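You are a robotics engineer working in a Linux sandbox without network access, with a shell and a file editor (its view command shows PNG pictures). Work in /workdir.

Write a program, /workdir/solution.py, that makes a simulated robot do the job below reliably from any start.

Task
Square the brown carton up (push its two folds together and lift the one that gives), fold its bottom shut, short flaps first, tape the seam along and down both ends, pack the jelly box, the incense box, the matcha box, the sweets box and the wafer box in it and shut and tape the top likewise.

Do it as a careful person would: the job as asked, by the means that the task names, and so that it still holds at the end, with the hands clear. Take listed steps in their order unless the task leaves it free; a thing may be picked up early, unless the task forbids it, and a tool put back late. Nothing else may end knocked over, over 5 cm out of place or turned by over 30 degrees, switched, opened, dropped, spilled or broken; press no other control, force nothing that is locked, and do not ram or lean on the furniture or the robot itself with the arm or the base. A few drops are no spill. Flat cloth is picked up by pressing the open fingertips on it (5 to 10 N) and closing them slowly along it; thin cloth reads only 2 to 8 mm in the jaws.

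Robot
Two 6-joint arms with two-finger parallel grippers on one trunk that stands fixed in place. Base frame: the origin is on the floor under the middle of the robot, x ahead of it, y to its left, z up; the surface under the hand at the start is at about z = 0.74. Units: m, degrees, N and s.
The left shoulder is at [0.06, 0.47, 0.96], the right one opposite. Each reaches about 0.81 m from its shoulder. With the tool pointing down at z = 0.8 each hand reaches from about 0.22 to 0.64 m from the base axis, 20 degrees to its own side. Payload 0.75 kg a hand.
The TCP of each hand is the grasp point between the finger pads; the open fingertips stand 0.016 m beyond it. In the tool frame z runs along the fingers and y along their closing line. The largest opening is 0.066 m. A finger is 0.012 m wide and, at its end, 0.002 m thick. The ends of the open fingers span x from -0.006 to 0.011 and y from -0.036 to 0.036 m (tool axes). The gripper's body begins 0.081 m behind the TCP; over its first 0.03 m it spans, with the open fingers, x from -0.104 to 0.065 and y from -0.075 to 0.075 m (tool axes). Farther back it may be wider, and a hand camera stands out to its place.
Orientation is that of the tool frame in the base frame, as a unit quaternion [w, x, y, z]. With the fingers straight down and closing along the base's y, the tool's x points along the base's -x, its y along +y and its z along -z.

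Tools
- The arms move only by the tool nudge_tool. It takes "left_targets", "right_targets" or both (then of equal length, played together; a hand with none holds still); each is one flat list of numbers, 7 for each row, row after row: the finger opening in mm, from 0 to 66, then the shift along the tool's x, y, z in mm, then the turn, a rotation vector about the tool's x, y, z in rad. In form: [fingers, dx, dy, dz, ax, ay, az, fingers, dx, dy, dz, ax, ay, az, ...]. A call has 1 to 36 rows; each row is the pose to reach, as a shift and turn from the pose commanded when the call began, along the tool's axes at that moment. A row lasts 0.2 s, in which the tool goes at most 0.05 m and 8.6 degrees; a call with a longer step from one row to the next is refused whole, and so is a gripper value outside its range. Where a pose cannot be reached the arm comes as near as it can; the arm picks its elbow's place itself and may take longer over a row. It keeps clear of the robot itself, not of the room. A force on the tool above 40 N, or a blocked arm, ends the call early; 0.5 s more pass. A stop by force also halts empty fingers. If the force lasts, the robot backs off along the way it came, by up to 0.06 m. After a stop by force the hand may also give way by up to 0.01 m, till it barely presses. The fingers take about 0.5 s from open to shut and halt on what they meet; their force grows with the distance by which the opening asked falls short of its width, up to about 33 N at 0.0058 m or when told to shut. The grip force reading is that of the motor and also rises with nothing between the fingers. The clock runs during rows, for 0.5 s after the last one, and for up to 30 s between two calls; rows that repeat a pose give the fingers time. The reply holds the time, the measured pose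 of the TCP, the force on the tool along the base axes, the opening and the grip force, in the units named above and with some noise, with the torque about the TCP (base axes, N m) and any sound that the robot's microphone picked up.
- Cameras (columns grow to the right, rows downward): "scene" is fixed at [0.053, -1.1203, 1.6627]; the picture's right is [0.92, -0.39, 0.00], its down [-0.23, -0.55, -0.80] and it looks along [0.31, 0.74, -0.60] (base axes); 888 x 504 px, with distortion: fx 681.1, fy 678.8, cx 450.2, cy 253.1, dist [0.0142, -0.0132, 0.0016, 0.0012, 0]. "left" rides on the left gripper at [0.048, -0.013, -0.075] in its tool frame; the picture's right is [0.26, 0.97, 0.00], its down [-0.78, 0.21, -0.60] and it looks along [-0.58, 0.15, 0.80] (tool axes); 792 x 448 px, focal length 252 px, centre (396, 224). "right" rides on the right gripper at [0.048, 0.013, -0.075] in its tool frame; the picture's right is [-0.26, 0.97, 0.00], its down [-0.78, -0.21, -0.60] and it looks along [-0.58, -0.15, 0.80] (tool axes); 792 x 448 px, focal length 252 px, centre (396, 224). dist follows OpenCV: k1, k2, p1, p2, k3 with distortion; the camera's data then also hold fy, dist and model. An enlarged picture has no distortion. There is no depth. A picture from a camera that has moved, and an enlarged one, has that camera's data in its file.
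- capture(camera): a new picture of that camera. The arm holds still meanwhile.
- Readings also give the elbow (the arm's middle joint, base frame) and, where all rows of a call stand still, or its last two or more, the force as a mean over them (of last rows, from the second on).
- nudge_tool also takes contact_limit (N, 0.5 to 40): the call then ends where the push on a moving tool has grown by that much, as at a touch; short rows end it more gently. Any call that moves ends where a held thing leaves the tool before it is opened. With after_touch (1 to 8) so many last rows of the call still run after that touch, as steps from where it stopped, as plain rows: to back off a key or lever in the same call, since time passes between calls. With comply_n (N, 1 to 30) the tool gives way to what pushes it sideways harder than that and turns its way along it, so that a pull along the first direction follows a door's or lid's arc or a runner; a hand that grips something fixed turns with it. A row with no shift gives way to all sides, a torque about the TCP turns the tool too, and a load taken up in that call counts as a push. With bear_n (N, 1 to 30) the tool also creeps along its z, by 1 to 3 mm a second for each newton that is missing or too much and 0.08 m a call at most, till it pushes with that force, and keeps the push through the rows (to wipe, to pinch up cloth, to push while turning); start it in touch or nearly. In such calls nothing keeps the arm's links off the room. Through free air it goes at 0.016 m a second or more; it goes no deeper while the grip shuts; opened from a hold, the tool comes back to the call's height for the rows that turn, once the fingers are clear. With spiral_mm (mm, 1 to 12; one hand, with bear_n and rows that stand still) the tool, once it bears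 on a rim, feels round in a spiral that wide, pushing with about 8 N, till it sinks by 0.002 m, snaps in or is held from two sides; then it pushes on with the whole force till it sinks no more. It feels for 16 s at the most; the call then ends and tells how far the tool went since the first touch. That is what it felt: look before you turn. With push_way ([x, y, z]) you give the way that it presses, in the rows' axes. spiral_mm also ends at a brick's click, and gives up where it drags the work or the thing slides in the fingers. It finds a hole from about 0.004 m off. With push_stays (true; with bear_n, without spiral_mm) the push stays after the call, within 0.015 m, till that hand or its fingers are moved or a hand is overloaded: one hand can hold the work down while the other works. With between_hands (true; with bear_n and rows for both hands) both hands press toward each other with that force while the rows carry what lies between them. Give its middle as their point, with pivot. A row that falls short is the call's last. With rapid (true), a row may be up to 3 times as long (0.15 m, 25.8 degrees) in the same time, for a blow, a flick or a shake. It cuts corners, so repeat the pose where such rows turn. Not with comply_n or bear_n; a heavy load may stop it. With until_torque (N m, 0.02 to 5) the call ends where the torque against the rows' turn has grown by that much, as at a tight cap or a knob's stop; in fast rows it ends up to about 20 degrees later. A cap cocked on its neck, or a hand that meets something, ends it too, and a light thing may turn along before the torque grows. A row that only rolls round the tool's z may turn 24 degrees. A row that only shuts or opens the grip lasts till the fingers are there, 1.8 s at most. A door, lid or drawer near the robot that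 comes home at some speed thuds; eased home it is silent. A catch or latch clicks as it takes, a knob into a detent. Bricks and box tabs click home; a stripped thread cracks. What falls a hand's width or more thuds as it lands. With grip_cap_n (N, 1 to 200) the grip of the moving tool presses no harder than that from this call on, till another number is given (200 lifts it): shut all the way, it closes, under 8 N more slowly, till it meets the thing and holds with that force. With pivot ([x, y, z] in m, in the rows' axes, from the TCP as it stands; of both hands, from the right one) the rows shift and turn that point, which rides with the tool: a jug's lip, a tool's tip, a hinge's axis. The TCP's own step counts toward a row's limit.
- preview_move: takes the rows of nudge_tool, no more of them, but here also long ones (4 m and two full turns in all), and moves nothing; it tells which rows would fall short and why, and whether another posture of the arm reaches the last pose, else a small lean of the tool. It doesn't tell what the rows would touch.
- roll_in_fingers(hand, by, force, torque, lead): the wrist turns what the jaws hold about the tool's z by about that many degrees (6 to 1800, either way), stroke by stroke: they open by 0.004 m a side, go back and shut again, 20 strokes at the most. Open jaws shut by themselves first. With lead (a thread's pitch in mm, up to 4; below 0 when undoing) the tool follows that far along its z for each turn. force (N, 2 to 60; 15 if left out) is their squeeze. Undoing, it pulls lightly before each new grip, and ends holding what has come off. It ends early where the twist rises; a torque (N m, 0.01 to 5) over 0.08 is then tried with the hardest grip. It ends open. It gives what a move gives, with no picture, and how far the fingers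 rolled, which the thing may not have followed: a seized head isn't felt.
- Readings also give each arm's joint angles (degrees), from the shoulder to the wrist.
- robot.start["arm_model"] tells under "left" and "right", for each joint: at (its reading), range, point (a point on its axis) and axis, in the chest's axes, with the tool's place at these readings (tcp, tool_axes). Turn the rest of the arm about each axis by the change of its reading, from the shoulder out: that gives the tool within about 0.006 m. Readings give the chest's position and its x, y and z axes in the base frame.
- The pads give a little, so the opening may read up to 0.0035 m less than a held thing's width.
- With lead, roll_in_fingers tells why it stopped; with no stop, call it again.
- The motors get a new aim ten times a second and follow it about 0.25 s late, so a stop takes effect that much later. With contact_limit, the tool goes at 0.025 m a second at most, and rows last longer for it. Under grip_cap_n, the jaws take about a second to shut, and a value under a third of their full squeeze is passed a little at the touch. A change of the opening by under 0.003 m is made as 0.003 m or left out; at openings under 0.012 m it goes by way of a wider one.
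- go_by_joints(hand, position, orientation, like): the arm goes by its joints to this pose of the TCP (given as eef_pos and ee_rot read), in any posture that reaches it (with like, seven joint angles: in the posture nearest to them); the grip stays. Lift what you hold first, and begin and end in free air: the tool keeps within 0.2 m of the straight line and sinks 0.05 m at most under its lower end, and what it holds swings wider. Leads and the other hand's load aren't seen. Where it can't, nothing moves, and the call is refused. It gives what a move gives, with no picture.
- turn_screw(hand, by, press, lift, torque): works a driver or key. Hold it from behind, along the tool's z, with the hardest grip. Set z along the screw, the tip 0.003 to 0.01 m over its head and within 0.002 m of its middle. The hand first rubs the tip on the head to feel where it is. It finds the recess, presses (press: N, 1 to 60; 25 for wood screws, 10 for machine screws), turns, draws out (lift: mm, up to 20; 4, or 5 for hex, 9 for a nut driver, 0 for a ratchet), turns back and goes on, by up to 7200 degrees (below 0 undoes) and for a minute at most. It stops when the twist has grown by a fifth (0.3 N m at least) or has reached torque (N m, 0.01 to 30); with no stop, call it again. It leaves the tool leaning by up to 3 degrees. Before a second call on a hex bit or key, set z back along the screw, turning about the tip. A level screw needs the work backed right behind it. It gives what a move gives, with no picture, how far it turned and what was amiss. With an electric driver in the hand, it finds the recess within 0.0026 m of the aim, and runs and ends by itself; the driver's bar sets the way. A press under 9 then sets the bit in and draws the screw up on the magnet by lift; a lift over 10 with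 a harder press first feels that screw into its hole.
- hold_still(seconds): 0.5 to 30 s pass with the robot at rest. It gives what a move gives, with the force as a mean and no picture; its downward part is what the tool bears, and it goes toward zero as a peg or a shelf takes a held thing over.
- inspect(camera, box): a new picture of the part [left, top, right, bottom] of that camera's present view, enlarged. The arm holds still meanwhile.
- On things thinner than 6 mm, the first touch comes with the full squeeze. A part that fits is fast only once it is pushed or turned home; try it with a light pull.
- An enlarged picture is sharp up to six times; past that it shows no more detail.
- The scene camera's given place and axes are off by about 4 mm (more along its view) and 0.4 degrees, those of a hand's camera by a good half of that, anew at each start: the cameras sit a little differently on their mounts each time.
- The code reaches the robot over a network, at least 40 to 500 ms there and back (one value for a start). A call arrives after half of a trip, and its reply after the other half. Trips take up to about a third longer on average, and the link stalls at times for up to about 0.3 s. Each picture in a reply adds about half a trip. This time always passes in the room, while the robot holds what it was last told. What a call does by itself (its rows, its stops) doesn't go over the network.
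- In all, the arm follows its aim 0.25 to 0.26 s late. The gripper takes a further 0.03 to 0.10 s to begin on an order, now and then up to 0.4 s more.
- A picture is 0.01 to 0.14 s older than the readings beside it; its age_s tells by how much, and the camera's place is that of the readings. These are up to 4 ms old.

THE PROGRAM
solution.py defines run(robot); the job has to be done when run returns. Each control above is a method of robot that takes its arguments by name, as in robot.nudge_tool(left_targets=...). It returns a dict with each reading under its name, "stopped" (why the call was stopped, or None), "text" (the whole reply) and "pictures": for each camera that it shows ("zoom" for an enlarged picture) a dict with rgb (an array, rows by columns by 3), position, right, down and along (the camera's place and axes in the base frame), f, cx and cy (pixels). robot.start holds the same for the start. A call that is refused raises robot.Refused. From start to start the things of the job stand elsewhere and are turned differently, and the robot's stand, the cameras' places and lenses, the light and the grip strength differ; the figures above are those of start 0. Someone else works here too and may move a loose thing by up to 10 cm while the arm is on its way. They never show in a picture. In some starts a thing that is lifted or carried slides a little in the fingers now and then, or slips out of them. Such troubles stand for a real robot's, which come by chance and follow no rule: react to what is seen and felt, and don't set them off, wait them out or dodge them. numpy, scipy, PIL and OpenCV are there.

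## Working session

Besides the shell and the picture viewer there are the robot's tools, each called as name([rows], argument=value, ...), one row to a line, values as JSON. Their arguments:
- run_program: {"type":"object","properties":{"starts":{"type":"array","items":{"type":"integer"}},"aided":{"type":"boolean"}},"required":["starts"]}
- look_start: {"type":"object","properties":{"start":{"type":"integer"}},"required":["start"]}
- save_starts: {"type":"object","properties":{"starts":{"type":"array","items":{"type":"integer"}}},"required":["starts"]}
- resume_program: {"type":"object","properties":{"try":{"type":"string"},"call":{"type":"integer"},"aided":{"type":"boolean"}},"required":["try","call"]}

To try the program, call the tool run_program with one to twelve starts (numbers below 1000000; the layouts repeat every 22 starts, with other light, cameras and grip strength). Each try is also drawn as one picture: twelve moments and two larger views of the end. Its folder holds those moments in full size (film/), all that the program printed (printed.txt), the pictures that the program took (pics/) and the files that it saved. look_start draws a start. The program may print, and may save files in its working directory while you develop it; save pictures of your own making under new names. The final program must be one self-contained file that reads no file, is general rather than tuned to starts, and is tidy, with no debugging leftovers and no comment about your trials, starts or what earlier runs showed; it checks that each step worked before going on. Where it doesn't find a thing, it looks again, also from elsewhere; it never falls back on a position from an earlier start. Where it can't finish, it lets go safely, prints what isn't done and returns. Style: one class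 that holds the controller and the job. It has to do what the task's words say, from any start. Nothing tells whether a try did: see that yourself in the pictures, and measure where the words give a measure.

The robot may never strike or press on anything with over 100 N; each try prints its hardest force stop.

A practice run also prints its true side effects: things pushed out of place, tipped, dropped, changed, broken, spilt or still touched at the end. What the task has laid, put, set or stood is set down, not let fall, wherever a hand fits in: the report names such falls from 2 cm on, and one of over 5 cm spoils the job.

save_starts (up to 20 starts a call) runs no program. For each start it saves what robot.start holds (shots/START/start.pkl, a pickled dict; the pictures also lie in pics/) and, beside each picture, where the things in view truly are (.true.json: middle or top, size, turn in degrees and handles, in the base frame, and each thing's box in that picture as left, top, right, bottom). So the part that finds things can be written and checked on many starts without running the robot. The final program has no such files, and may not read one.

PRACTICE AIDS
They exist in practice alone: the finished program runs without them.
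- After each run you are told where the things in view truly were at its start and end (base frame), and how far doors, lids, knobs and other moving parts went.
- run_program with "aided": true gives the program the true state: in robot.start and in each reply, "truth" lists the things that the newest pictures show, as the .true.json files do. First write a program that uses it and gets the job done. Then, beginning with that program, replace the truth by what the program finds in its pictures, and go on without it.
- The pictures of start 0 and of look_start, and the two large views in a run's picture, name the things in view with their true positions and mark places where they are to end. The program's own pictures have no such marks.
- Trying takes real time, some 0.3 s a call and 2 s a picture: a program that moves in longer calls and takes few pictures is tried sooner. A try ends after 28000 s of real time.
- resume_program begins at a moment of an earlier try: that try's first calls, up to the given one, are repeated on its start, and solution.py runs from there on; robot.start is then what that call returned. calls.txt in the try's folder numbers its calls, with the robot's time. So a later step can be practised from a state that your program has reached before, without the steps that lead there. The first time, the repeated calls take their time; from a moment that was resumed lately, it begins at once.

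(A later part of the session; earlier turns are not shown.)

run_program(starts=[100,208,209,210,211,212,213,214,215,216], aided=true)

```text
start 100: the program ran to its end; ended at 1997 s after 622 calls; force stops 0; side effects: none; picture: runs/114_start100/film.png
truly, at the start (base frame, m): brown carton middle [0.458, -0.192, 0.742], turned -92.0 degrees; jelly box middle [0.417, 0.186, 0.756], turned -50.0 degrees; brown carton inside top [0.413, -0.191, 0.818], turned -92.0 degrees; incense box middle [0.368, 0.019, 0.754], turned -76.0 degrees; matcha box middle [0.46, 0.045, 0.759], turned -43.0 degrees; sweets box middle [0.553, -0.03, 0.756], turned -88.0 degrees; wafer box middle [0.563, 0.191, 0.758], turned 15.0 degrees; brown carton front bottom flap middle [0.369, -0.189, 0.742], turned to 0.0 degrees (shut 90.0, open 0.0); brown carton left bottom flap middle [0.374, -0.154, 0.748], turned to 0.0 degrees (shut 90.0, open 0.0); brown carton back bottom flap middle [0.363, -0.339, 0.751], turned to 0.0 degrees (shut 90.0, open 0.0); brown carton left wall middle [0.459, -0.157, 0.748], turned to 2.0 degrees (shut 90.0, open 0.0); brown carton back wall middle [0.452, -0.342, 0.751], turned to 178.0 degrees (shut 90.0, open 0.0); brown carton right bottom flap middle [0.366, -0.374, 0.744], turned to -0.0 degrees (shut 90.0, open 0.0); brown carton right wall middle [0.451, -0.377, 0.744], turned to 2.0 degrees (shut 90.0, open 0.0); brown carton left top flap middle [0.544, -0.16, 0.748], turned to 0.0 degrees (shut 90.0, open 0.0); brown carton front top flap middle [0.547, -0.196, 0.742], turned to 0.0 degrees (shut 90.0, open 0.0)
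truly, at the end (base frame, m): brown carton middle [0.338, -0.198, 0.792], turned 141.0 degrees; red tape gun middle [0.481, -0.574, 0.769], turned 19.0 degrees; brown carton front top flap middle [0.362, -0.168, 0.843], turned to 90.2 degrees (shut 90.0, open 0.0); brown carton left top flap middle [0.44, -0.184, 0.839], turned to 90.0 degrees (shut 90.0, open 0.0); brown carton left wall middle [0.471, -0.206, 0.792], turned to 87.6 degrees (shut 90.0, open 0.0); brown carton back top flap middle [0.406, -0.104, 0.843], turned to 90.3 degrees (shut 90.0, open 0.0); brown carton right top flap middle [0.328, -0.088, 0.839], turned to 90.0 degrees (shut 90.0, open 0.0); brown carton front bottom flap middle [0.362, -0.168, 0.742], turned to 90.0 degrees (shut 90.0, open 0.0)
truly, parts that move: brown carton front bottom flap turns from 90 (shut) to 0 (open) degrees: 0 at the start, 0 to 90.3 on the way, 90 at the end; brown carton left bottom flap turns from 90 (shut) to 0 (open) degrees: 0 at the start, 0 to 132.1 on the way, 89.7 at the end; brown carton back bottom flap turns from 90 (shut) to 0 (open) degrees: 0 at the start, -0.5 to 90.6 on the way, 90 at the end; brown carton left wall turns from 90 (shut) to 0 (open) degrees: 2 at the start, 2 to 135 on the way, 87.6 at the end; brown carton back wall turns from 90 (shut) to 0 (open) degrees: 178 at the start, 45 to 178 on the way, 92.4 at the end; brown carton right bottom flap turns from 90 (shut) to 0 (open) degrees: -0 at the start, -0 to 131.2 on the way, 89.7 at the end; brown carton right wall turns from 90 (shut) to 0 (open) degrees: 2 at the start, 2 to 135 on the way, 87.6 at the end; brown carton left top flap turns from 90 (shut) to 0 (open) degrees: 0 at the start, 0 to 130.2 on the way, 90 at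 the end
The carton is packed and taped. | troubles 0 cpu 236

start 208: the program ran to its end; ended at 2133 s after 648 calls; force stops 0; side effects: none; picture: runs/114_start208/film.png
truly, at the start (base frame, m): jelly box middle [0.378, 0.129, 0.756], turned 178.0 degrees; brown carton inside top [0.454, -0.146, 0.818], turned -97.0 degrees; incense box middle [0.54, 0.037, 0.754], turned -116.0 degrees; matcha box middle [0.683, 0.134, 0.759], turned -73.0 degrees; sweets box middle [0.648, 0.246, 0.756], turned 43.0 degrees; wafer box middle [0.554, 0.133, 0.758], turned 178.0 degrees; brown carton front bottom flap middle [0.41, -0.141, 0.742], turned to 0.0 degrees (shut 90.0, open 0.0); brown carton left bottom flap middle [0.418, -0.106, 0.748], turned to 0.0 degrees (shut 90.0, open 0.0); brown carton back bottom flap middle [0.392, -0.29, 0.751], turned to 0.0 degrees (shut 90.0, open 0.0); brown carton right bottom flap middle [0.392, -0.325, 0.744], turned to -0.0 degrees (shut 90.0, open 0.0); brown carton left wall middle [0.503, -0.117, 0.748], turned to 2.0 degrees (shut 90.0, open 0.0); brown carton back wall middle [0.481, -0.3, 0.751], turned to 178.0 degrees (shut 90.0, open 0.0); brown carton right wall middle [0.476, -0.335, 0.744], turned to 2.0 degrees (shut 90.0, open 0.0); brown carton left top flap middle [0.587, -0.127, 0.748], turned to 0.0 degrees (shut 90.0, open 0.0); brown carton front top flap middle [0.587, -0.162, 0.742], turned to 0.0 degrees (shut 90.0, open 0.0); brown carton back top flap middle [0.569, -0.311, 0.751], turned to 0.0 degrees (shut 90.0, open 0.0)
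truly, at the end (base frame, m): brown carton middle [0.334, -0.197, 0.792], turned 140.0 degrees; brown carton front top flap middle [0.359, -0.168, 0.843], turned to 90.2 degrees (shut 90.0, open 0.0); brown carton left top flap middle [0.437, -0.185, 0.839], turned to 90.0 degrees (shut 90.0, open 0.0); brown carton left wall middle [0.467, -0.208, 0.792], turned to 88.1 degrees (shut 90.0, open 0.0); brown carton back top flap middle [0.404, -0.106, 0.843], turned to 90.3 degrees (shut 90.0, open 0.0); brown carton right top flap middle [0.326, -0.089, 0.839], turned to 90.0 degrees (shut 90.0, open 0.0); red tape gun middle [0.621, -0.507, 0.769], turned 2.0 degrees
truly, parts that move: brown carton front bottom flap turns from 90 (shut) to 0 (open) degrees: 0 at the start, -0.1 to 90.3 on the way, 90 at the end; brown carton left bottom flap turns from 90 (shut) to 0 (open) degrees: 0 at the start, 0 to 132 on the way, 89.7 at the end; brown carton back bottom flap turns from 90 (shut) to 0 (open) degrees: 0 at the start, -0.7 to 90.5 on the way, 90 at the end; brown carton right bottom flap turns from 90 (shut) to 0 (open) degrees: -0 at the start, -0 to 131.5 on the way, 89.7 at the end; brown carton left wall turns from 90 (shut) to 0 (open) degrees: 2 at the start, 2 to 135 on the way, 88.1 at the end; brown carton back wall turns from 90 (shut) to 0 (open) degrees: 178 at the start, 45 to 178 on the way, 91.9 at the end; brown carton right wall turns from 90 (shut) to 0 (open) degrees: 2 at the start, 2 to 135 on the way, 88.1 at the end; brown carton left top flap turns from 90 (shut) to 0 (open) degrees: 0 at the start, 0 to 131.5 on the way, 90 at the end
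The carton is packed and taped. | troubles 0 cpu 231

start 209: the program ran to its end; ended at 7491 s after 3256 calls; force stops 1, the hardest at 40 N; side effects: none; picture: runs/114_start209/film.png
truly, at the start (base frame, m): jelly box middle [0.452, 0.065, 0.756], turned -69.0 degrees; brown carton inside top [0.388, -0.244, 0.818], turned -119.0 degrees; incense box middle [0.584, -0.092, 0.754], turned 100.0 degrees; matcha box middle [0.448, -0.056, 0.759], turned 149.0 degrees; sweets box middle [0.304, 0.088, 0.756], turned -114.0 degrees; wafer box middle [0.284, -0.019, 0.758], turned 15.0 degrees; brown carton back wall middle [0.354, -0.396, 0.751], turned to 178.0 degrees (shut 90.0, open 0.0); brown carton back top flap middle [0.431, -0.44, 0.751], turned to 0.0 degrees (shut 90.0, open 0.0); brown carton front top flap middle [0.504, -0.309, 0.742], turned to 0.0 degrees (shut 90.0, open 0.0); brown carton right wall middle [0.337, -0.427, 0.744], turned to 2.0 degrees (shut 90.0, open 0.0); brown carton left wall middle [0.444, -0.235, 0.748], turned to 2.0 degrees (shut 90.0, open 0.0); brown carton right top flap middle [0.411, -0.468, 0.744], turned to -0.0 degrees (shut 90.0, open 0.0); brown carton left top flap middle [0.518, -0.276, 0.748], turned to 0.0 degrees (shut 90.0, open 0.0); brown carton back bottom flap middle [0.276, -0.353, 0.751], turned to 0.0 degrees (shut 90.0, open 0.0); brown carton front bottom flap middle [0.349, -0.222, 0.742], turned to 0.0 degrees (shut 90.0, open 0.0); brown carton right bottom flap middle [0.262, -0.386, 0.744], turned to -0.0 degrees (shut 90.0, open 0.0)
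truly, at the end (base frame, m): brown carton middle [0.282, 0.0, 0.792], turned 91.0 degrees; jelly box middle [0.363, 0.216, 0.756], turned 92.0 degrees; brown carton inside top [0.359, 0.001, 0.749], turned 91.0 degrees; wafer box middle [0.359, 0.086, 0.766], turned 0.0 degrees; red tape gun middle [0.417, -0.668, 0.769], turned 14.0 degrees; brown carton right top flap middle [0.356, 0.113, 0.878], turned to -0.0 degrees (shut 90.0, open 0.0); brown carton left top flap middle [0.36, -0.11, 0.878], turned to 0.0 degrees (shut 90.0, open 0.0); brown carton left wall middle [0.361, -0.11, 0.793], turned to 89.6 degrees (shut 90.0, open 0.0); brown carton right wall middle [0.357, 0.113, 0.793], turned to 89.6 degrees (shut 90.0, open 0.0)
truly, parts that move: brown carton back wall turns from 90 (shut) to 0 (open) degrees: 178 at the start, 45 to 178 on the way, 90.4 at the end; brown carton back top flap turns from 90 (shut) to 0 (open) degrees: 0 at the start, -61.6 to 1.9 on the way, -30.4 at the end; brown carton front top flap turns from 90 (shut) to 0 (open) degrees: 0 at the start, -58.7 to 1.8 on the way, -30.2 at the end; brown carton right wall turns from 90 (shut) to 0 (open) degrees: 2 at the start, 2 to 135 on the way, 89.6 at the end; brown carton left wall turns from 90 (shut) to 0 (open) degrees: 2 at the start, 2 to 135 on the way, 89.6 at the end; brown carton right top flap turns from 90 (shut) to 0 (open) degrees: -0 at the start, -0 to -0 on the way, -0 at the end; brown carton left top flap turns from 90 (shut) to 0 (open) degrees: 0 at the start, 0 to 0 on the way, 0 at the end; brown carton back bottom flap turns from 90 (shut) to 0 (open) degrees: 0 at the start, -0.7 to 90.6 on the way, 89.4 at the end
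Not done: packing the boxes, folding the top shut, taping the top | troubles 17 cpu 1287

start 210: the program ran to its end; ended at 2274 s after 690 calls; force stops 0; side effects: none; picture: runs/114_start210/film.png
truly, at the start (base frame, m): brown carton middle [0.458, -0.192, 0.742], turned -92.0 degrees; jelly box middle [0.417, 0.186, 0.756], turned -50.0 degrees; brown carton inside top [0.413, -0.191, 0.818], turned -92.0 degrees; incense box middle [0.368, 0.019, 0.754], turned -76.0 degrees; matcha box middle [0.46, 0.045, 0.759], turned -43.0 degrees; sweets box middle [0.553, -0.03, 0.756], turned -88.0 degrees; wafer box middle [0.563, 0.191, 0.758], turned 15.0 degrees; brown carton left bottom flap middle [0.374, -0.154, 0.748], turned to 0.0 degrees (shut 90.0, open 0.0); brown carton front bottom flap middle [0.369, -0.189, 0.742], turned to 0.0 degrees (shut 90.0, open 0.0); brown carton left wall middle [0.459, -0.157, 0.748], turned to 2.0 degrees (shut 90.0, open 0.0); brown carton back bottom flap middle [0.363, -0.339, 0.751], turned to 0.0 degrees (shut 90.0, open 0.0); brown carton back wall middle [0.452, -0.342, 0.751], turned to 178.0 degrees (shut 90.0, open 0.0); brown carton left top flap middle [0.544, -0.16, 0.748], turned to 0.0 degrees (shut 90.0, open 0.0); brown carton front top flap middle [0.547, -0.196, 0.742], turned to 0.0 degrees (shut 90.0, open 0.0); brown carton back top flap middle [0.541, -0.345, 0.751], turned to 0.0 degrees (shut 90.0, open 0.0); leaflet middle [0.707, -0.155, 0.873], turned -95.0 degrees
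truly, at the end (base frame, m): brown carton middle [0.337, -0.196, 0.792], turned 141.0 degrees; red tape gun middle [0.481, -0.574, 0.769], turned 20.0 degrees; brown carton front top flap middle [0.361, -0.166, 0.843], turned to 90.3 degrees (shut 90.0, open 0.0); brown carton left top flap middle [0.44, -0.182, 0.839], turned to 90.0 degrees (shut 90.0, open 0.0); brown carton left wall middle [0.47, -0.205, 0.792], turned to 87.6 degrees (shut 90.0, open 0.0); brown carton back top flap middle [0.405, -0.103, 0.843], turned to 90.3 degrees (shut 90.0, open 0.0); brown carton right top flap middle [0.327, -0.087, 0.839], turned to 90.0 degrees (shut 90.0, open 0.0)
truly, parts that move: brown carton left bottom flap turns from 90 (shut) to 0 (open) degrees: 0 at the start, 0 to 132 on the way, 89.7 at the end; brown carton front bottom flap turns from 90 (shut) to 0 (open) degrees: 0 at the start, 0 to 90.3 on the way, 90 at the end; brown carton left wall turns from 90 (shut) to 0 (open) degrees: 2 at the start, 2 to 135 on the way, 87.6 at the end; brown carton back bottom flap turns from 90 (shut) to 0 (open) degrees: 0 at the start, 0 to 90.5 on the way, 90 at the end; brown carton back wall turns from 90 (shut) to 0 (open) degrees: 178 at the start, 45 to 178 on the way, 92.4 at the end; brown carton left top flap turns from 90 (shut) to 0 (open) degrees: 0 at the start, 0 to 132 on the way, 90 at the end; brown carton front top flap turns from 90 (shut) to 0 (open) degrees: 0 at the start, -60.2 to 90.5 on the way, 90.3 at the end; brown carton back top flap turns from 90 (shut) to 0 (open) degrees: 0 at the start, -59.4 to 90.3 on the way, 90.3 at the end
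The carton is packed and taped. | troubles 2 cpu 245

start 211: the program ran to its end; ended at 2165 s after 743 calls; force stops 0; side effects: none; picture: runs/114_start211/film.png
truly, at the start (base frame, m): brown carton middle [0.449, -0.159, 0.742], turned -80.0 degrees; jelly box middle [0.337, 0.113, 0.756], turned 77.0 degrees; brown carton inside top [0.405, -0.167, 0.818], turned -80.0 degrees; incense box middle [0.508, 0.117, 0.754], turned 34.0 degrees; matcha box middle [0.62, -0.046, 0.759], turned -27.0 degrees; sweets box middle [0.473, 0.242, 0.756], turned 141.0 degrees; wafer box middle [0.676, 0.133, 0.758], turned -119.0 degrees; brown carton left bottom flap middle [0.359, -0.139, 0.748], turned to 0.0 degrees (shut 90.0, open 0.0); brown carton front bottom flap middle [0.361, -0.174, 0.742], turned to 0.0 degrees (shut 90.0, open 0.0); brown carton left wall middle [0.443, -0.125, 0.748], turned to 2.0 degrees (shut 90.0, open 0.0); brown carton back bottom flap middle [0.386, -0.322, 0.751], turned to 0.0 degrees (shut 90.0, open 0.0); brown carton left top flap middle [0.527, -0.111, 0.748], turned to 0.0 degrees (shut 90.0, open 0.0); brown carton right bottom flap middle [0.396, -0.356, 0.744], turned to -0.0 degrees (shut 90.0, open 0.0); brown carton back wall middle [0.474, -0.307, 0.751], turned to 178.0 degrees (shut 90.0, open 0.0); brown carton front top flap middle [0.536, -0.145, 0.742], turned to 0.0 degrees (shut 90.0, open 0.0)
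truly, at the end (base frame, m): brown carton middle [0.339, -0.187, 0.792], turned 143.0 degrees; brown carton front top flap middle [0.362, -0.156, 0.843], turned to 90.2 degrees (shut 90.0, open 0.0); brown carton left top flap middle [0.441, -0.169, 0.839], turned to 90.0 degrees (shut 90.0, open 0.0); brown carton left wall middle [0.472, -0.191, 0.792], turned to 87.6 degrees (shut 90.0, open 0.0); brown carton back top flap middle [0.404, -0.091, 0.843], turned to 90.3 degrees (shut 90.0, open 0.0)
truly, parts that move: brown carton left bottom flap turns from 90 (shut) to 0 (open) degrees: 0 at the start, 0 to 132.1 on the way, 89.7 at the end; brown carton front bottom flap turns from 90 (shut) to 0 (open) degrees: 0 at the start, 0 to 90.3 on the way, 90 at the end; brown carton left wall turns from 90 (shut) to 0 (open) degrees: 2 at the start, 2 to 135 on the way, 87.6 at the end; brown carton back bottom flap turns from 90 (shut) to 0 (open) degrees: 0 at the start, 0 to 90.6 on the way, 90 at the end; brown carton left top flap turns from 90 (shut) to 0 (open) degrees: 0 at the start, 0 to 130 on the way, 90 at the end; brown carton right bottom flap turns from 90 (shut) to 0 (open) degrees: -0 at the start, -0 to 131.7 on the way, 89.7 at the end; brown carton back wall turns from 90 (shut) to 0 (open) degrees: 178 at the start, 45 to 178 on the way, 92.4 at the end; brown carton front top flap turns from 90 (shut) to 0 (open) degrees: 0 at the start, -59.7 to 90.5 on the way, 90.2 at the end
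The carton is packed and taped. | troubles 0 cpu 263

start 212: the program ran to its end; ended at 1804 s after 632 calls; force stops 0; side effects: none; picture: runs/114_start212/film.png
truly, at the start (base frame, m): brown carton middle [0.42, -0.18, 0.742], turned -26.0 degrees; jelly box middle [0.441, 0.271, 0.756], turned 109.0 degrees; brown carton inside top [0.4, -0.22, 0.818], turned -26.0 degrees; incense box middle [0.447, 0.106, 0.754], turned 65.0 degrees; matcha box middle [0.539, 0.003, 0.759], turned 89.0 degrees; sweets box middle [0.338, 0.059, 0.756], turned 96.0 degrees; wafer box middle [0.629, 0.096, 0.758], turned -97.0 degrees; brown carton left wall middle [0.389, -0.165, 0.748], turned to 2.0 degrees (shut 90.0, open 0.0); brown carton left bottom flap middle [0.351, -0.241, 0.748], turned to 0.0 degrees (shut 90.0, open 0.0); brown carton left top flap middle [0.426, -0.089, 0.748], turned to 0.0 degrees (shut 90.0, open 0.0); brown carton front bottom flap middle [0.381, -0.26, 0.742], turned to 0.0 degrees (shut 90.0, open 0.0); brown carton front top flap middle [0.459, -0.1, 0.742], turned to 0.0 degrees (shut 90.0, open 0.0); brown carton back wall middle [0.555, -0.246, 0.751], turned to 178.0 degrees (shut 90.0, open 0.0); brown carton back bottom flap middle [0.516, -0.326, 0.751], turned to 0.0 degrees (shut 90.0, open 0.0); brown carton back top flap middle [0.594, -0.166, 0.751], turned to 0.0 degrees (shut 90.0, open 0.0); brown carton right bottom flap middle [0.549, -0.338, 0.744], turned to -0.0 degrees (shut 90.0, open 0.0)
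truly, at the end (base frame, m): brown carton middle [0.341, -0.199, 0.792], turned 142.0 degrees; brown carton front top flap middle [0.365, -0.169, 0.843], turned to 89.4 degrees (shut 90.0, open 0.0); brown carton left top flap middle [0.443, -0.183, 0.839], turned to 89.9 degrees (shut 90.0, open 0.0); red tape gun middle [0.536, -0.505, 0.769], turned -10.0 degrees; brown carton left wall middle [0.475, -0.205, 0.792], turned to 87.7 degrees (shut 90.0, open 0.0); brown carton back top flap middle [0.407, -0.104, 0.843], turned to 90.2 degrees (shut 90.0, open 0.0); brown carton right top flap middle [0.329, -0.09, 0.839], turned to 89.9 degrees (shut 90.0, open 0.0)
truly, parts that move: brown carton left wall turns from 90 (shut) to 0 (open) degrees: 2 at the start, 2 to 135 on the way, 87.7 at the end; brown carton left bottom flap turns from 90 (shut) to 0 (open) degrees: 0 at the start, 0 to 131.7 on the way, 89.7 at the end; brown carton left top flap turns from 90 (shut) to 0 (open) degrees: 0 at the start, 0 to 129.8 on the way, 89.9 at the end; brown carton front bottom flap turns from 90 (shut) to 0 (open) degrees: 0 at the start, -0.2 to 90.3 on the way, 90 at the end; brown carton front top flap turns from 90 (shut) to 0 (open) degrees: 0 at the start, -58.5 to 90.6 on the way, 89.4 at the end; brown carton back wall turns from 90 (shut) to 0 (open) degrees: 178 at the start, 45 to 178 on the way, 92.3 at the end; brown carton back bottom flap turns from 90 (shut) to 0 (open) degrees: 0 at the start, -1 to 90.6 on the way, 90 at the end; brown carton back top flap turns from 90 (shut) to 0 (open) degrees: 0 at the start, -57.6 to 90.3 on the way, 90.2 at the end
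The carton is packed and taped. | troubles 0 cpu 233

start 213: the program ran to its end; ended at 1799 s after 629 calls; force stops 0; side effects: none; picture: runs/114_start213/film.png
truly, at the start (base frame, m): brown carton middle [0.5, -0.251, 0.742], turned -110.0 degrees; jelly box middle [0.365, 0.073, 0.756], turned 101.0 degrees; brown carton inside top [0.458, -0.235, 0.818], turned -110.0 degrees; incense box middle [0.451, 0.033, 0.754], turned 68.0 degrees; matcha box middle [0.56, 0.214, 0.759], turned 2.0 degrees; sweets box middle [0.532, 0.071, 0.756], turned -98.0 degrees; wafer box middle [0.572, -0.06, 0.758], turned 12.0 degrees; brown carton left bottom flap middle [0.432, -0.188, 0.748], turned to 0.0 degrees (shut 90.0, open 0.0); brown carton front bottom flap middle [0.416, -0.22, 0.742], turned to 0.0 degrees (shut 90.0, open 0.0); brown carton left wall middle [0.512, -0.218, 0.748], turned to 2.0 degrees (shut 90.0, open 0.0); brown carton back bottom flap middle [0.365, -0.361, 0.751], turned to 0.0 degrees (shut 90.0, open 0.0); brown carton right bottom flap middle [0.356, -0.395, 0.744], turned to -0.0 degrees (shut 90.0, open 0.0); brown carton back wall middle [0.448, -0.391, 0.751], turned to 178.0 degrees (shut 90.0, open 0.0); brown carton left top flap middle [0.592, -0.247, 0.748], turned to 0.0 degrees (shut 90.0, open 0.0); brown carton front top flap middle [0.583, -0.281, 0.742], turned to 0.0 degrees (shut 90.0, open 0.0); brown carton back top flap middle [0.532, -0.422, 0.751], turned to 0.0 degrees (shut 90.0, open 0.0)
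truly, at the end (base frame, m): brown carton middle [0.336, -0.197, 0.792], turned 142.0 degrees; brown carton front top flap middle [0.359, -0.167, 0.844], turned to 89.2 degrees (shut 90.0, open 0.0); brown carton left top flap middle [0.441, -0.182, 0.839], turned to 90.0 degrees (shut 90.0, open 0.0); brown carton left wall middle [0.471, -0.206, 0.792], turned to 90.0 degrees (shut 90.0, open 0.0); brown carton back top flap middle [0.408, -0.106, 0.843], turned to 90.3 degrees (shut 90.0, open 0.0); brown carton right top flap middle [0.326, -0.091, 0.839], turned to 90.0 degrees (shut 90.0, open 0.0)
truly, parts that move: brown carton left bottom flap turns from 90 (shut) to 0 (open) degrees: 0 at the start, 0 to 132 on the way, 89.7 at the end; brown carton front bottom flap turns from 90 (shut) to 0 (open) degrees: 0 at the start, 0 to 90.3 on the way, 89.9 at the end; brown carton left wall turns from 90 (shut) to 0 (open) degrees: 2 at the start, 2 to 135 on the way, 90 at the end; brown carton back bottom flap turns from 90 (shut) to 0 (open) degrees: 0 at the start, -0.9 to 90.7 on the way, 89.9 at the end; brown carton right bottom flap turns from 90 (shut) to 0 (open) degrees: -0 at the start, -0 to 131.2 on the way, 89.7 at the end; brown carton back wall turns from 90 (shut) to 0 (open) degrees: 178 at the start, 45 to 178 on the way, 90 at the end; brown carton left top flap turns from 90 (shut) to 0 (open) degrees: 0 at the start, 0 to 131.8 on the way, 90 at the end; brown carton front top flap turns from 90 (shut) to 0 (open) degrees: 0 at the start, -58.6 to 90.9 on the way, 89.2 at the end
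The carton is packed and taped. | troubles 0 cpu 227

start 214: the program ran to its end; ended at 1888 s after 631 calls; force stops 0; side effects: none; picture: runs/114_start214/film.png
truly, at the start (base frame, m): jelly box middle [0.346, 0.121, 0.756], turned 69.0 degrees; brown carton inside top [0.514, -0.244, 0.818], turned -124.0 degrees; incense box middle [0.316, -0.09, 0.754], turned 41.0 degrees; matcha box middle [0.631, 0.083, 0.759], turned 175.0 degrees; sweets box middle [0.406, -0.034, 0.756], turned 86.0 degrees; wafer box middle [0.497, 0.187, 0.758], turned 53.0 degrees; brown carton back bottom flap middle [0.395, -0.344, 0.751], turned to 0.0 degrees (shut 90.0, open 0.0); brown carton back wall middle [0.469, -0.393, 0.751], turned to 178.0 degrees (shut 90.0, open 0.0); brown carton front bottom flap middle [0.478, -0.219, 0.742], turned to 0.0 degrees (shut 90.0, open 0.0); brown carton right bottom flap middle [0.378, -0.376, 0.744], turned to -0.0 degrees (shut 90.0, open 0.0); brown carton left bottom flap middle [0.5, -0.192, 0.748], turned to 0.0 degrees (shut 90.0, open 0.0); brown carton right wall middle [0.449, -0.423, 0.744], turned to 2.0 degrees (shut 90.0, open 0.0); brown carton left wall middle [0.571, -0.239, 0.748], turned to 2.0 degrees (shut 90.0, open 0.0); brown carton back top flap middle [0.543, -0.443, 0.751], turned to 0.0 degrees (shut 90.0, open 0.0); brown carton right top flap middle [0.52, -0.47, 0.744], turned to -0.0 degrees (shut 90.0, open 0.0); brown carton front top flap middle [0.626, -0.318, 0.742], turned to 0.0 degrees (shut 90.0, open 0.0)
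truly, at the end (base frame, m): brown carton middle [0.338, -0.198, 0.792], turned 140.0 degrees; brown carton front top flap middle [0.363, -0.169, 0.843], turned to 90.2 degrees (shut 90.0, open 0.0); brown carton left top flap middle [0.441, -0.186, 0.839], turned to 90.0 degrees (shut 90.0, open 0.0); red tape gun middle [0.488, -0.634, 0.769], turned 5.0 degrees; brown carton left wall middle [0.471, -0.209, 0.792], turned to 87.6 degrees (shut 90.0, open 0.0); brown carton back top flap middle [0.407, -0.106, 0.843], turned to 90.3 degrees (shut 90.0, open 0.0); brown carton right top flap middle [0.329, -0.089, 0.839], turned to 90.0 degrees (shut 90.0, open 0.0); brown carton front bottom flap middle [0.363, -0.169, 0.742], turned to 90.0 degrees (shut 90.0, open 0.0)
truly, parts that move: brown carton back bottom flap turns from 90 (shut) to 0 (open) degrees: 0 at the start, -0.6 to 90.5 on the way, 90 at the end; brown carton back wall turns from 90 (shut) to 0 (open) degrees: 178 at the start, 45 to 178 on the way, 92.4 at the end; brown carton front bottom flap turns from 90 (shut) to 0 (open) degrees: 0 at the start, -0.3 to 90.3 on the way, 90 at the end; brown carton right bottom flap turns from 90 (shut) to 0 (open) degrees: -0 at the start, -0 to 131.5 on the way, 89.7 at the end; brown carton left bottom flap turns from 90 (shut) to 0 (open) degrees: 0 at the start, 0 to 131.8 on the way, 89.7 at the end; brown carton right wall turns from 90 (shut) to 0 (open) degrees: 2 at the start, 2 to 135 on the way, 87.6 at the end; brown carton left wall turns from 90 (shut) to 0 (open) degrees: 2 at the start, 2 to 135 on the way, 87.6 at the end; brown carton back top flap turns from 90 (shut) to 0 (open) degrees: 0 at the start, -59.5 to 90.3 on the way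, 90.3 at the end
The carton is packed and taped. | troubles 0 cpu 230

start 215: the program ran to its end; ended at 1890 s after 644 calls; force stops 0; side effects: none; picture: runs/114_start215/film.png
truly, at the start (base frame, m): brown carton middle [0.457, -0.268, 0.742], turned -83.0 degrees; jelly box middle [0.366, 0.119, 0.756], turned -16.0 degrees; brown carton inside top [0.413, -0.273, 0.818], turned -83.0 degrees; incense box middle [0.347, -0.042, 0.754], turned -117.0 degrees; matcha box middle [0.563, -0.019, 0.759], turned 17.0 degrees; sweets box middle [0.595, 0.109, 0.756], turned -162.0 degrees; wafer box middle [0.455, -0.047, 0.758], turned -106.0 degrees; brown carton back bottom flap middle [0.386, -0.427, 0.751], turned to 0.0 degrees (shut 90.0, open 0.0); brown carton back wall middle [0.475, -0.417, 0.751], turned to 178.0 degrees (shut 90.0, open 0.0); brown carton front bottom flap middle [0.369, -0.278, 0.742], turned to 0.0 degrees (shut 90.0, open 0.0); brown carton left bottom flap middle [0.369, -0.243, 0.748], turned to 0.0 degrees (shut 90.0, open 0.0); brown carton left wall middle [0.453, -0.233, 0.748], turned to 2.0 degrees (shut 90.0, open 0.0); brown carton back top flap middle [0.563, -0.407, 0.751], turned to 0.0 degrees (shut 90.0, open 0.0); brown carton front top flap middle [0.545, -0.258, 0.742], turned to 0.0 degrees (shut 90.0, open 0.0); brown carton left top flap middle [0.537, -0.223, 0.748], turned to 0.0 degrees (shut 90.0, open 0.0); red tape gun middle [0.406, -0.671, 0.769], turned 8.0 degrees
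truly, at the end (base frame, m): brown carton middle [0.337, -0.198, 0.792], turned 141.0 degrees; red tape gun middle [0.405, -0.672, 0.769], turned 8.0 degrees; brown carton front top flap middle [0.361, -0.168, 0.843], turned to 90.2 degrees (shut 90.0, open 0.0); brown carton left top flap middle [0.44, -0.184, 0.839], turned to 90.0 degrees (shut 90.0, open 0.0); brown carton left wall middle [0.47, -0.207, 0.792], turned to 87.6 degrees (shut 90.0, open 0.0); brown carton back top flap middle [0.405, -0.104, 0.843], turned to 90.3 degrees (shut 90.0, open 0.0); brown carton right top flap middle [0.327, -0.088, 0.839], turned to 90.0 degrees (shut 90.0, open 0.0)
truly, parts that move: brown carton back bottom flap turns from 90 (shut) to 0 (open) degrees: 0 at the start, -0.6 to 90.5 on the way, 90 at the end; brown carton back wall turns from 90 (shut) to 0 (open) degrees: 178 at the start, 45 to 178 on the way, 92.4 at the end; brown carton front bottom flap turns from 90 (shut) to 0 (open) degrees: 0 at the start, 0 to 90.3 on the way, 90 at the end; brown carton left bottom flap turns from 90 (shut) to 0 (open) degrees: 0 at the start, 0 to 132.1 on the way, 89.7 at the end; brown carton left wall turns from 90 (shut) to 0 (open) degrees: 2 at the start, 2 to 135 on the way, 87.6 at the end; brown carton back top flap turns from 90 (shut) to 0 (open) degrees: 0 at the start, -58.6 to 90.3 on the way, 90.3 at the end; brown carton front top flap turns from 90 (shut) to 0 (open) degrees: 0 at the start, -62.9 to 90.5 on the way, 90.2 at the end; brown carton left top flap turns from 90 (shut) to 0 (open) degrees: 0 at the start, 0 to 131.3 on the way, 90 at the end
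The carton is packed and taped. | troubles 0 cpu 232

start 216: the program ran to its end; ended at 1905 s after 610 calls; force stops 0; side effects: none; picture: runs/114_start216/film.png
truly, at the start (base frame, m): brown carton middle [0.39, -0.235, 0.742], turned -85.0 degrees; jelly box middle [0.334, 0.024, 0.756], turned 118.0 degrees; brown carton inside top [0.345, -0.239, 0.818], turned -85.0 degrees; incense box middle [0.428, 0.042, 0.754], turned 82.0 degrees; matcha box middle [0.529, -0.043, 0.759], turned 0.0 degrees; sweets box middle [0.491, 0.171, 0.756], turned -58.0 degrees; wafer box middle [0.613, -0.172, 0.758], turned -11.0 degrees; brown carton back wall middle [0.403, -0.385, 0.751], turned to 178.0 degrees (shut 90.0, open 0.0); brown carton right wall middle [0.406, -0.42, 0.744], turned to 2.0 degrees (shut 90.0, open 0.0); brown carton back top flap middle [0.492, -0.377, 0.751], turned to 0.0 degrees (shut 90.0, open 0.0); brown carton right top flap middle [0.491, -0.412, 0.744], turned to -0.0 degrees (shut 90.0, open 0.0); brown carton back bottom flap middle [0.315, -0.393, 0.751], turned to 0.0 degrees (shut 90.0, open 0.0); brown carton right bottom flap middle [0.322, -0.427, 0.744], turned to -0.0 degrees (shut 90.0, open 0.0); brown carton front top flap middle [0.478, -0.227, 0.742], turned to 0.0 degrees (shut 90.0, open 0.0); brown carton left wall middle [0.386, -0.2, 0.748], turned to 2.0 degrees (shut 90.0, open 0.0); brown carton front bottom flap middle [0.301, -0.243, 0.742], turned to 0.0 degrees (shut 90.0, open 0.0)
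truly, at the end (base frame, m): brown carton middle [0.344, -0.198, 0.792], turned 142.0 degrees; brown carton front top flap middle [0.368, -0.168, 0.843], turned to 90.3 degrees (shut 90.0, open 0.0); brown carton left top flap middle [0.446, -0.183, 0.839], turned to 90.0 degrees (shut 90.0, open 0.0); brown carton left wall middle [0.477, -0.206, 0.792], turned to 87.7 degrees (shut 90.0, open 0.0); brown carton back top flap middle [0.411, -0.104, 0.843], turned to 90.3 degrees (shut 90.0, open 0.0); brown carton right top flap middle [0.332, -0.089, 0.839], turned to 90.0 degrees (shut 90.0, open 0.0); brown carton front bottom flap middle [0.368, -0.168, 0.742], turned to 90.0 degrees (shut 90.0, open 0.0)
truly, parts that move: brown carton back wall turns from 90 (shut) to 0 (open) degrees: 178 at the start, 45 to 178 on the way, 92.3 at the end; brown carton right wall turns from 90 (shut) to 0 (open) degrees: 2 at the start, 2 to 135 on the way, 87.7 at the end; brown carton back top flap turns from 90 (shut) to 0 (open) degrees: 0 at the start, -58.7 to 90.3 on the way, 90.3 at the end; brown carton right top flap turns from 90 (shut) to 0 (open) degrees: -0 at the start, -0 to 129.5 on the way, 90 at the end; brown carton back bottom flap turns from 90 (shut) to 0 (open) degrees: 0 at the start, -1.1 to 90.6 on the way, 90 at the end; brown carton right bottom flap turns from 90 (shut) to 0 (open) degrees: -0 at the start, -0 to 132.1 on the way, 89.7 at the end; brown carton front top flap turns from 90 (shut) to 0 (open) degrees: 0 at the start, -58.1 to 90.5 on the way, 90.3 at the end; brown carton left wall turns from 90 (shut) to 0 (open) degrees: 2 at the start, 2 to 135 on the way, 87.7 at the end
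The carton is packed and taped. | troubles 0 cpu 230
```

```bash
cd /workdir; sed -n '/^\[over/,$p' runs/114_start209/log.txt | cut -c1-190 | head -40; echo; grep -B4 -A3 "^Trouble" runs/114_start210/log.txt | cut -c1-170
```

```text
[over call 410 t=1303]
#420 true 358,0,-89,90,1,0,-1,-0 err -4,-2,-0,-0,-1,-2,-0,-2 score 223  
#429 true 357,-1,-91,90,-31,0,-33,-0 err -5,-2,-0,-0,-1,-2,2,-1 score 262  
#448 see_packed wafer -29,-6,-27 yaw 0 tilt 6 e-4,-3,-0 tilt6 | mid 357,-1,793 yaw 89.1 +v tilt 
#464 see_packed wafer -90,-4,-26 yaw 0 tilt 1 e-3,-1,-0 tilt1 | mid 356,2,793 yaw 88.6 +v tilt 1
   !472 stopped in row 3 (left hand): the held thing left the tool; the commanded pose is now the measured one
     q 34,29,93,1,57,122 F5,-3,2
Trouble: a move was cut short: stopped in row 3 (left hand): the held thing left the tool; the commanded pose is now the measured one
#481 true 356,2,-91,90,-30,0,-30,-0 err -4,-1,-0,-1,-2,0,3,-2 score 249  
#487 find_boxes j:-3,-2,-1 i:-3,-2,-1 m:-3,-1,-1 s:-3,-1,-1
#487 see_packed  | mid 356,2,793 yaw 88.6 +v tilt 1
#497 true 385,-197,-90,90,-30,0,-30,-0 err -5,-1,-0,1,-1,0,1,-3 score 230  
#514 shift_box incense l 0/0 off -1,-1,0 err -5,-2,0
#526 shift_box incense l 0/0 off 1,1,0 err -3,-2,0
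#538 shift_box incense l 0/0 off -1,-1,0 err -5,-2,0
#550 shift_box incense l 0/0 off 1,-0,1 err -3,-2,-0
#562 shift_box incense l 0/0 off -1,0,0 err -5,-1,0
#574 shift_box incense l 0/0 off 1,0,0 err -3,-3,0
#586 shift_box incense l 0/0 off -2,0,-0 err -5,-2,-0
#598 shift_box incense l 0/0 off 1,-1,0 err -3,-2,0
#610 shift_box incense l 0/0 off -2,-0,0 err -5,-1,0
#622 shift_box incense l 0/0 off 1,0,0 err -3,-3,0
#634 shift_box incense l 0/0 off -2,0,0 err -5,-2,-1
#646 shift_box incense l 0/0 off 1,-0,0 err -3,-2,0
#658 shift_box incense l 0/0 off -2,-0,0 err -5,-2,0
#670 shift_box incense l 0/0 off 0,1,0 err -3,-3,0
#682 shift_box incense l 0/0 off -2,-1,-0 err -4,-2,-0
#694 shift_box incense l 0/0 off 0,2,0 err -3,-3,0
#706 shift_box incense l 0/0 off -2,-0,0 err -5,-1,-1
#718 shift_box incense l 0/0 off 1,0,0 err -3,-3,0
#730 shift_box incense l 0/0 off -3,-0,-0 err -5,-1,-0
#742 shift_box incense l 0/0 off -0,3,0 err -3,-3,0
#754 shift_box incense l 0/0 off -2,-0,0 err -5,-1,-1
#766 shift_box incense l 0/0 off -1,3,1 err -3,-2,-0
#778 shift_box incense l 0/0 off -2,-2,0 err -5,-2,0
#790 shift_box incense l 0/0 off -1,2,0 err -3,-2,0
#802 shift_box incense l 0/0 off -3,-1,0 err -5,-2,-1
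#814 shift_box incense l 0/0 off -1,1,0 err -3,-2,0
#826 shift_box incense l 0/0 off -4,1,0 err -5,-1,-1
#838 shift_box incense l 0/0 off -1,1,0 err -3,-3,0

#49 calibrate RAISED the hand cameras did not see the flat carton often enough
Trouble: the hand cameras did not see the flat carton often enough
#98 calibrate 460.8,-191.6,-92.1,2.0 | root 458,-192 yaw -92.1 +n tilt 0 w 2 
[cal call 98 t=371]
#102 find_gun at 400,-621,19 true 397,-622,769,19.0 tilt 0
--
   !656 heard: snap
   !659 stopped in row 8 (right hand): the held thing left the tool; the commanded pose is now the measured one
     q -38,7,129,70,40,66 F2,-1,1
#659 put_gun_back RAISED a move was cut short: stopped in row 8 (right hand): the held thing left the tool; the commanded pose is now the measured one
Trouble: a move was cut short: stopped in row 8 (right hand): the held thing left the tool; the commanded pose is now the measured one
#665 tip_gun_over False at 405,-621,20 true 526,-735,769,66.0 tilt 0
#669 find_gun at 529,-734,67 true 526,-735,769,66.0 tilt 0
#676 slide_gun at 400,-623,20 true 399,-622,769,20.0 tilt 0
```

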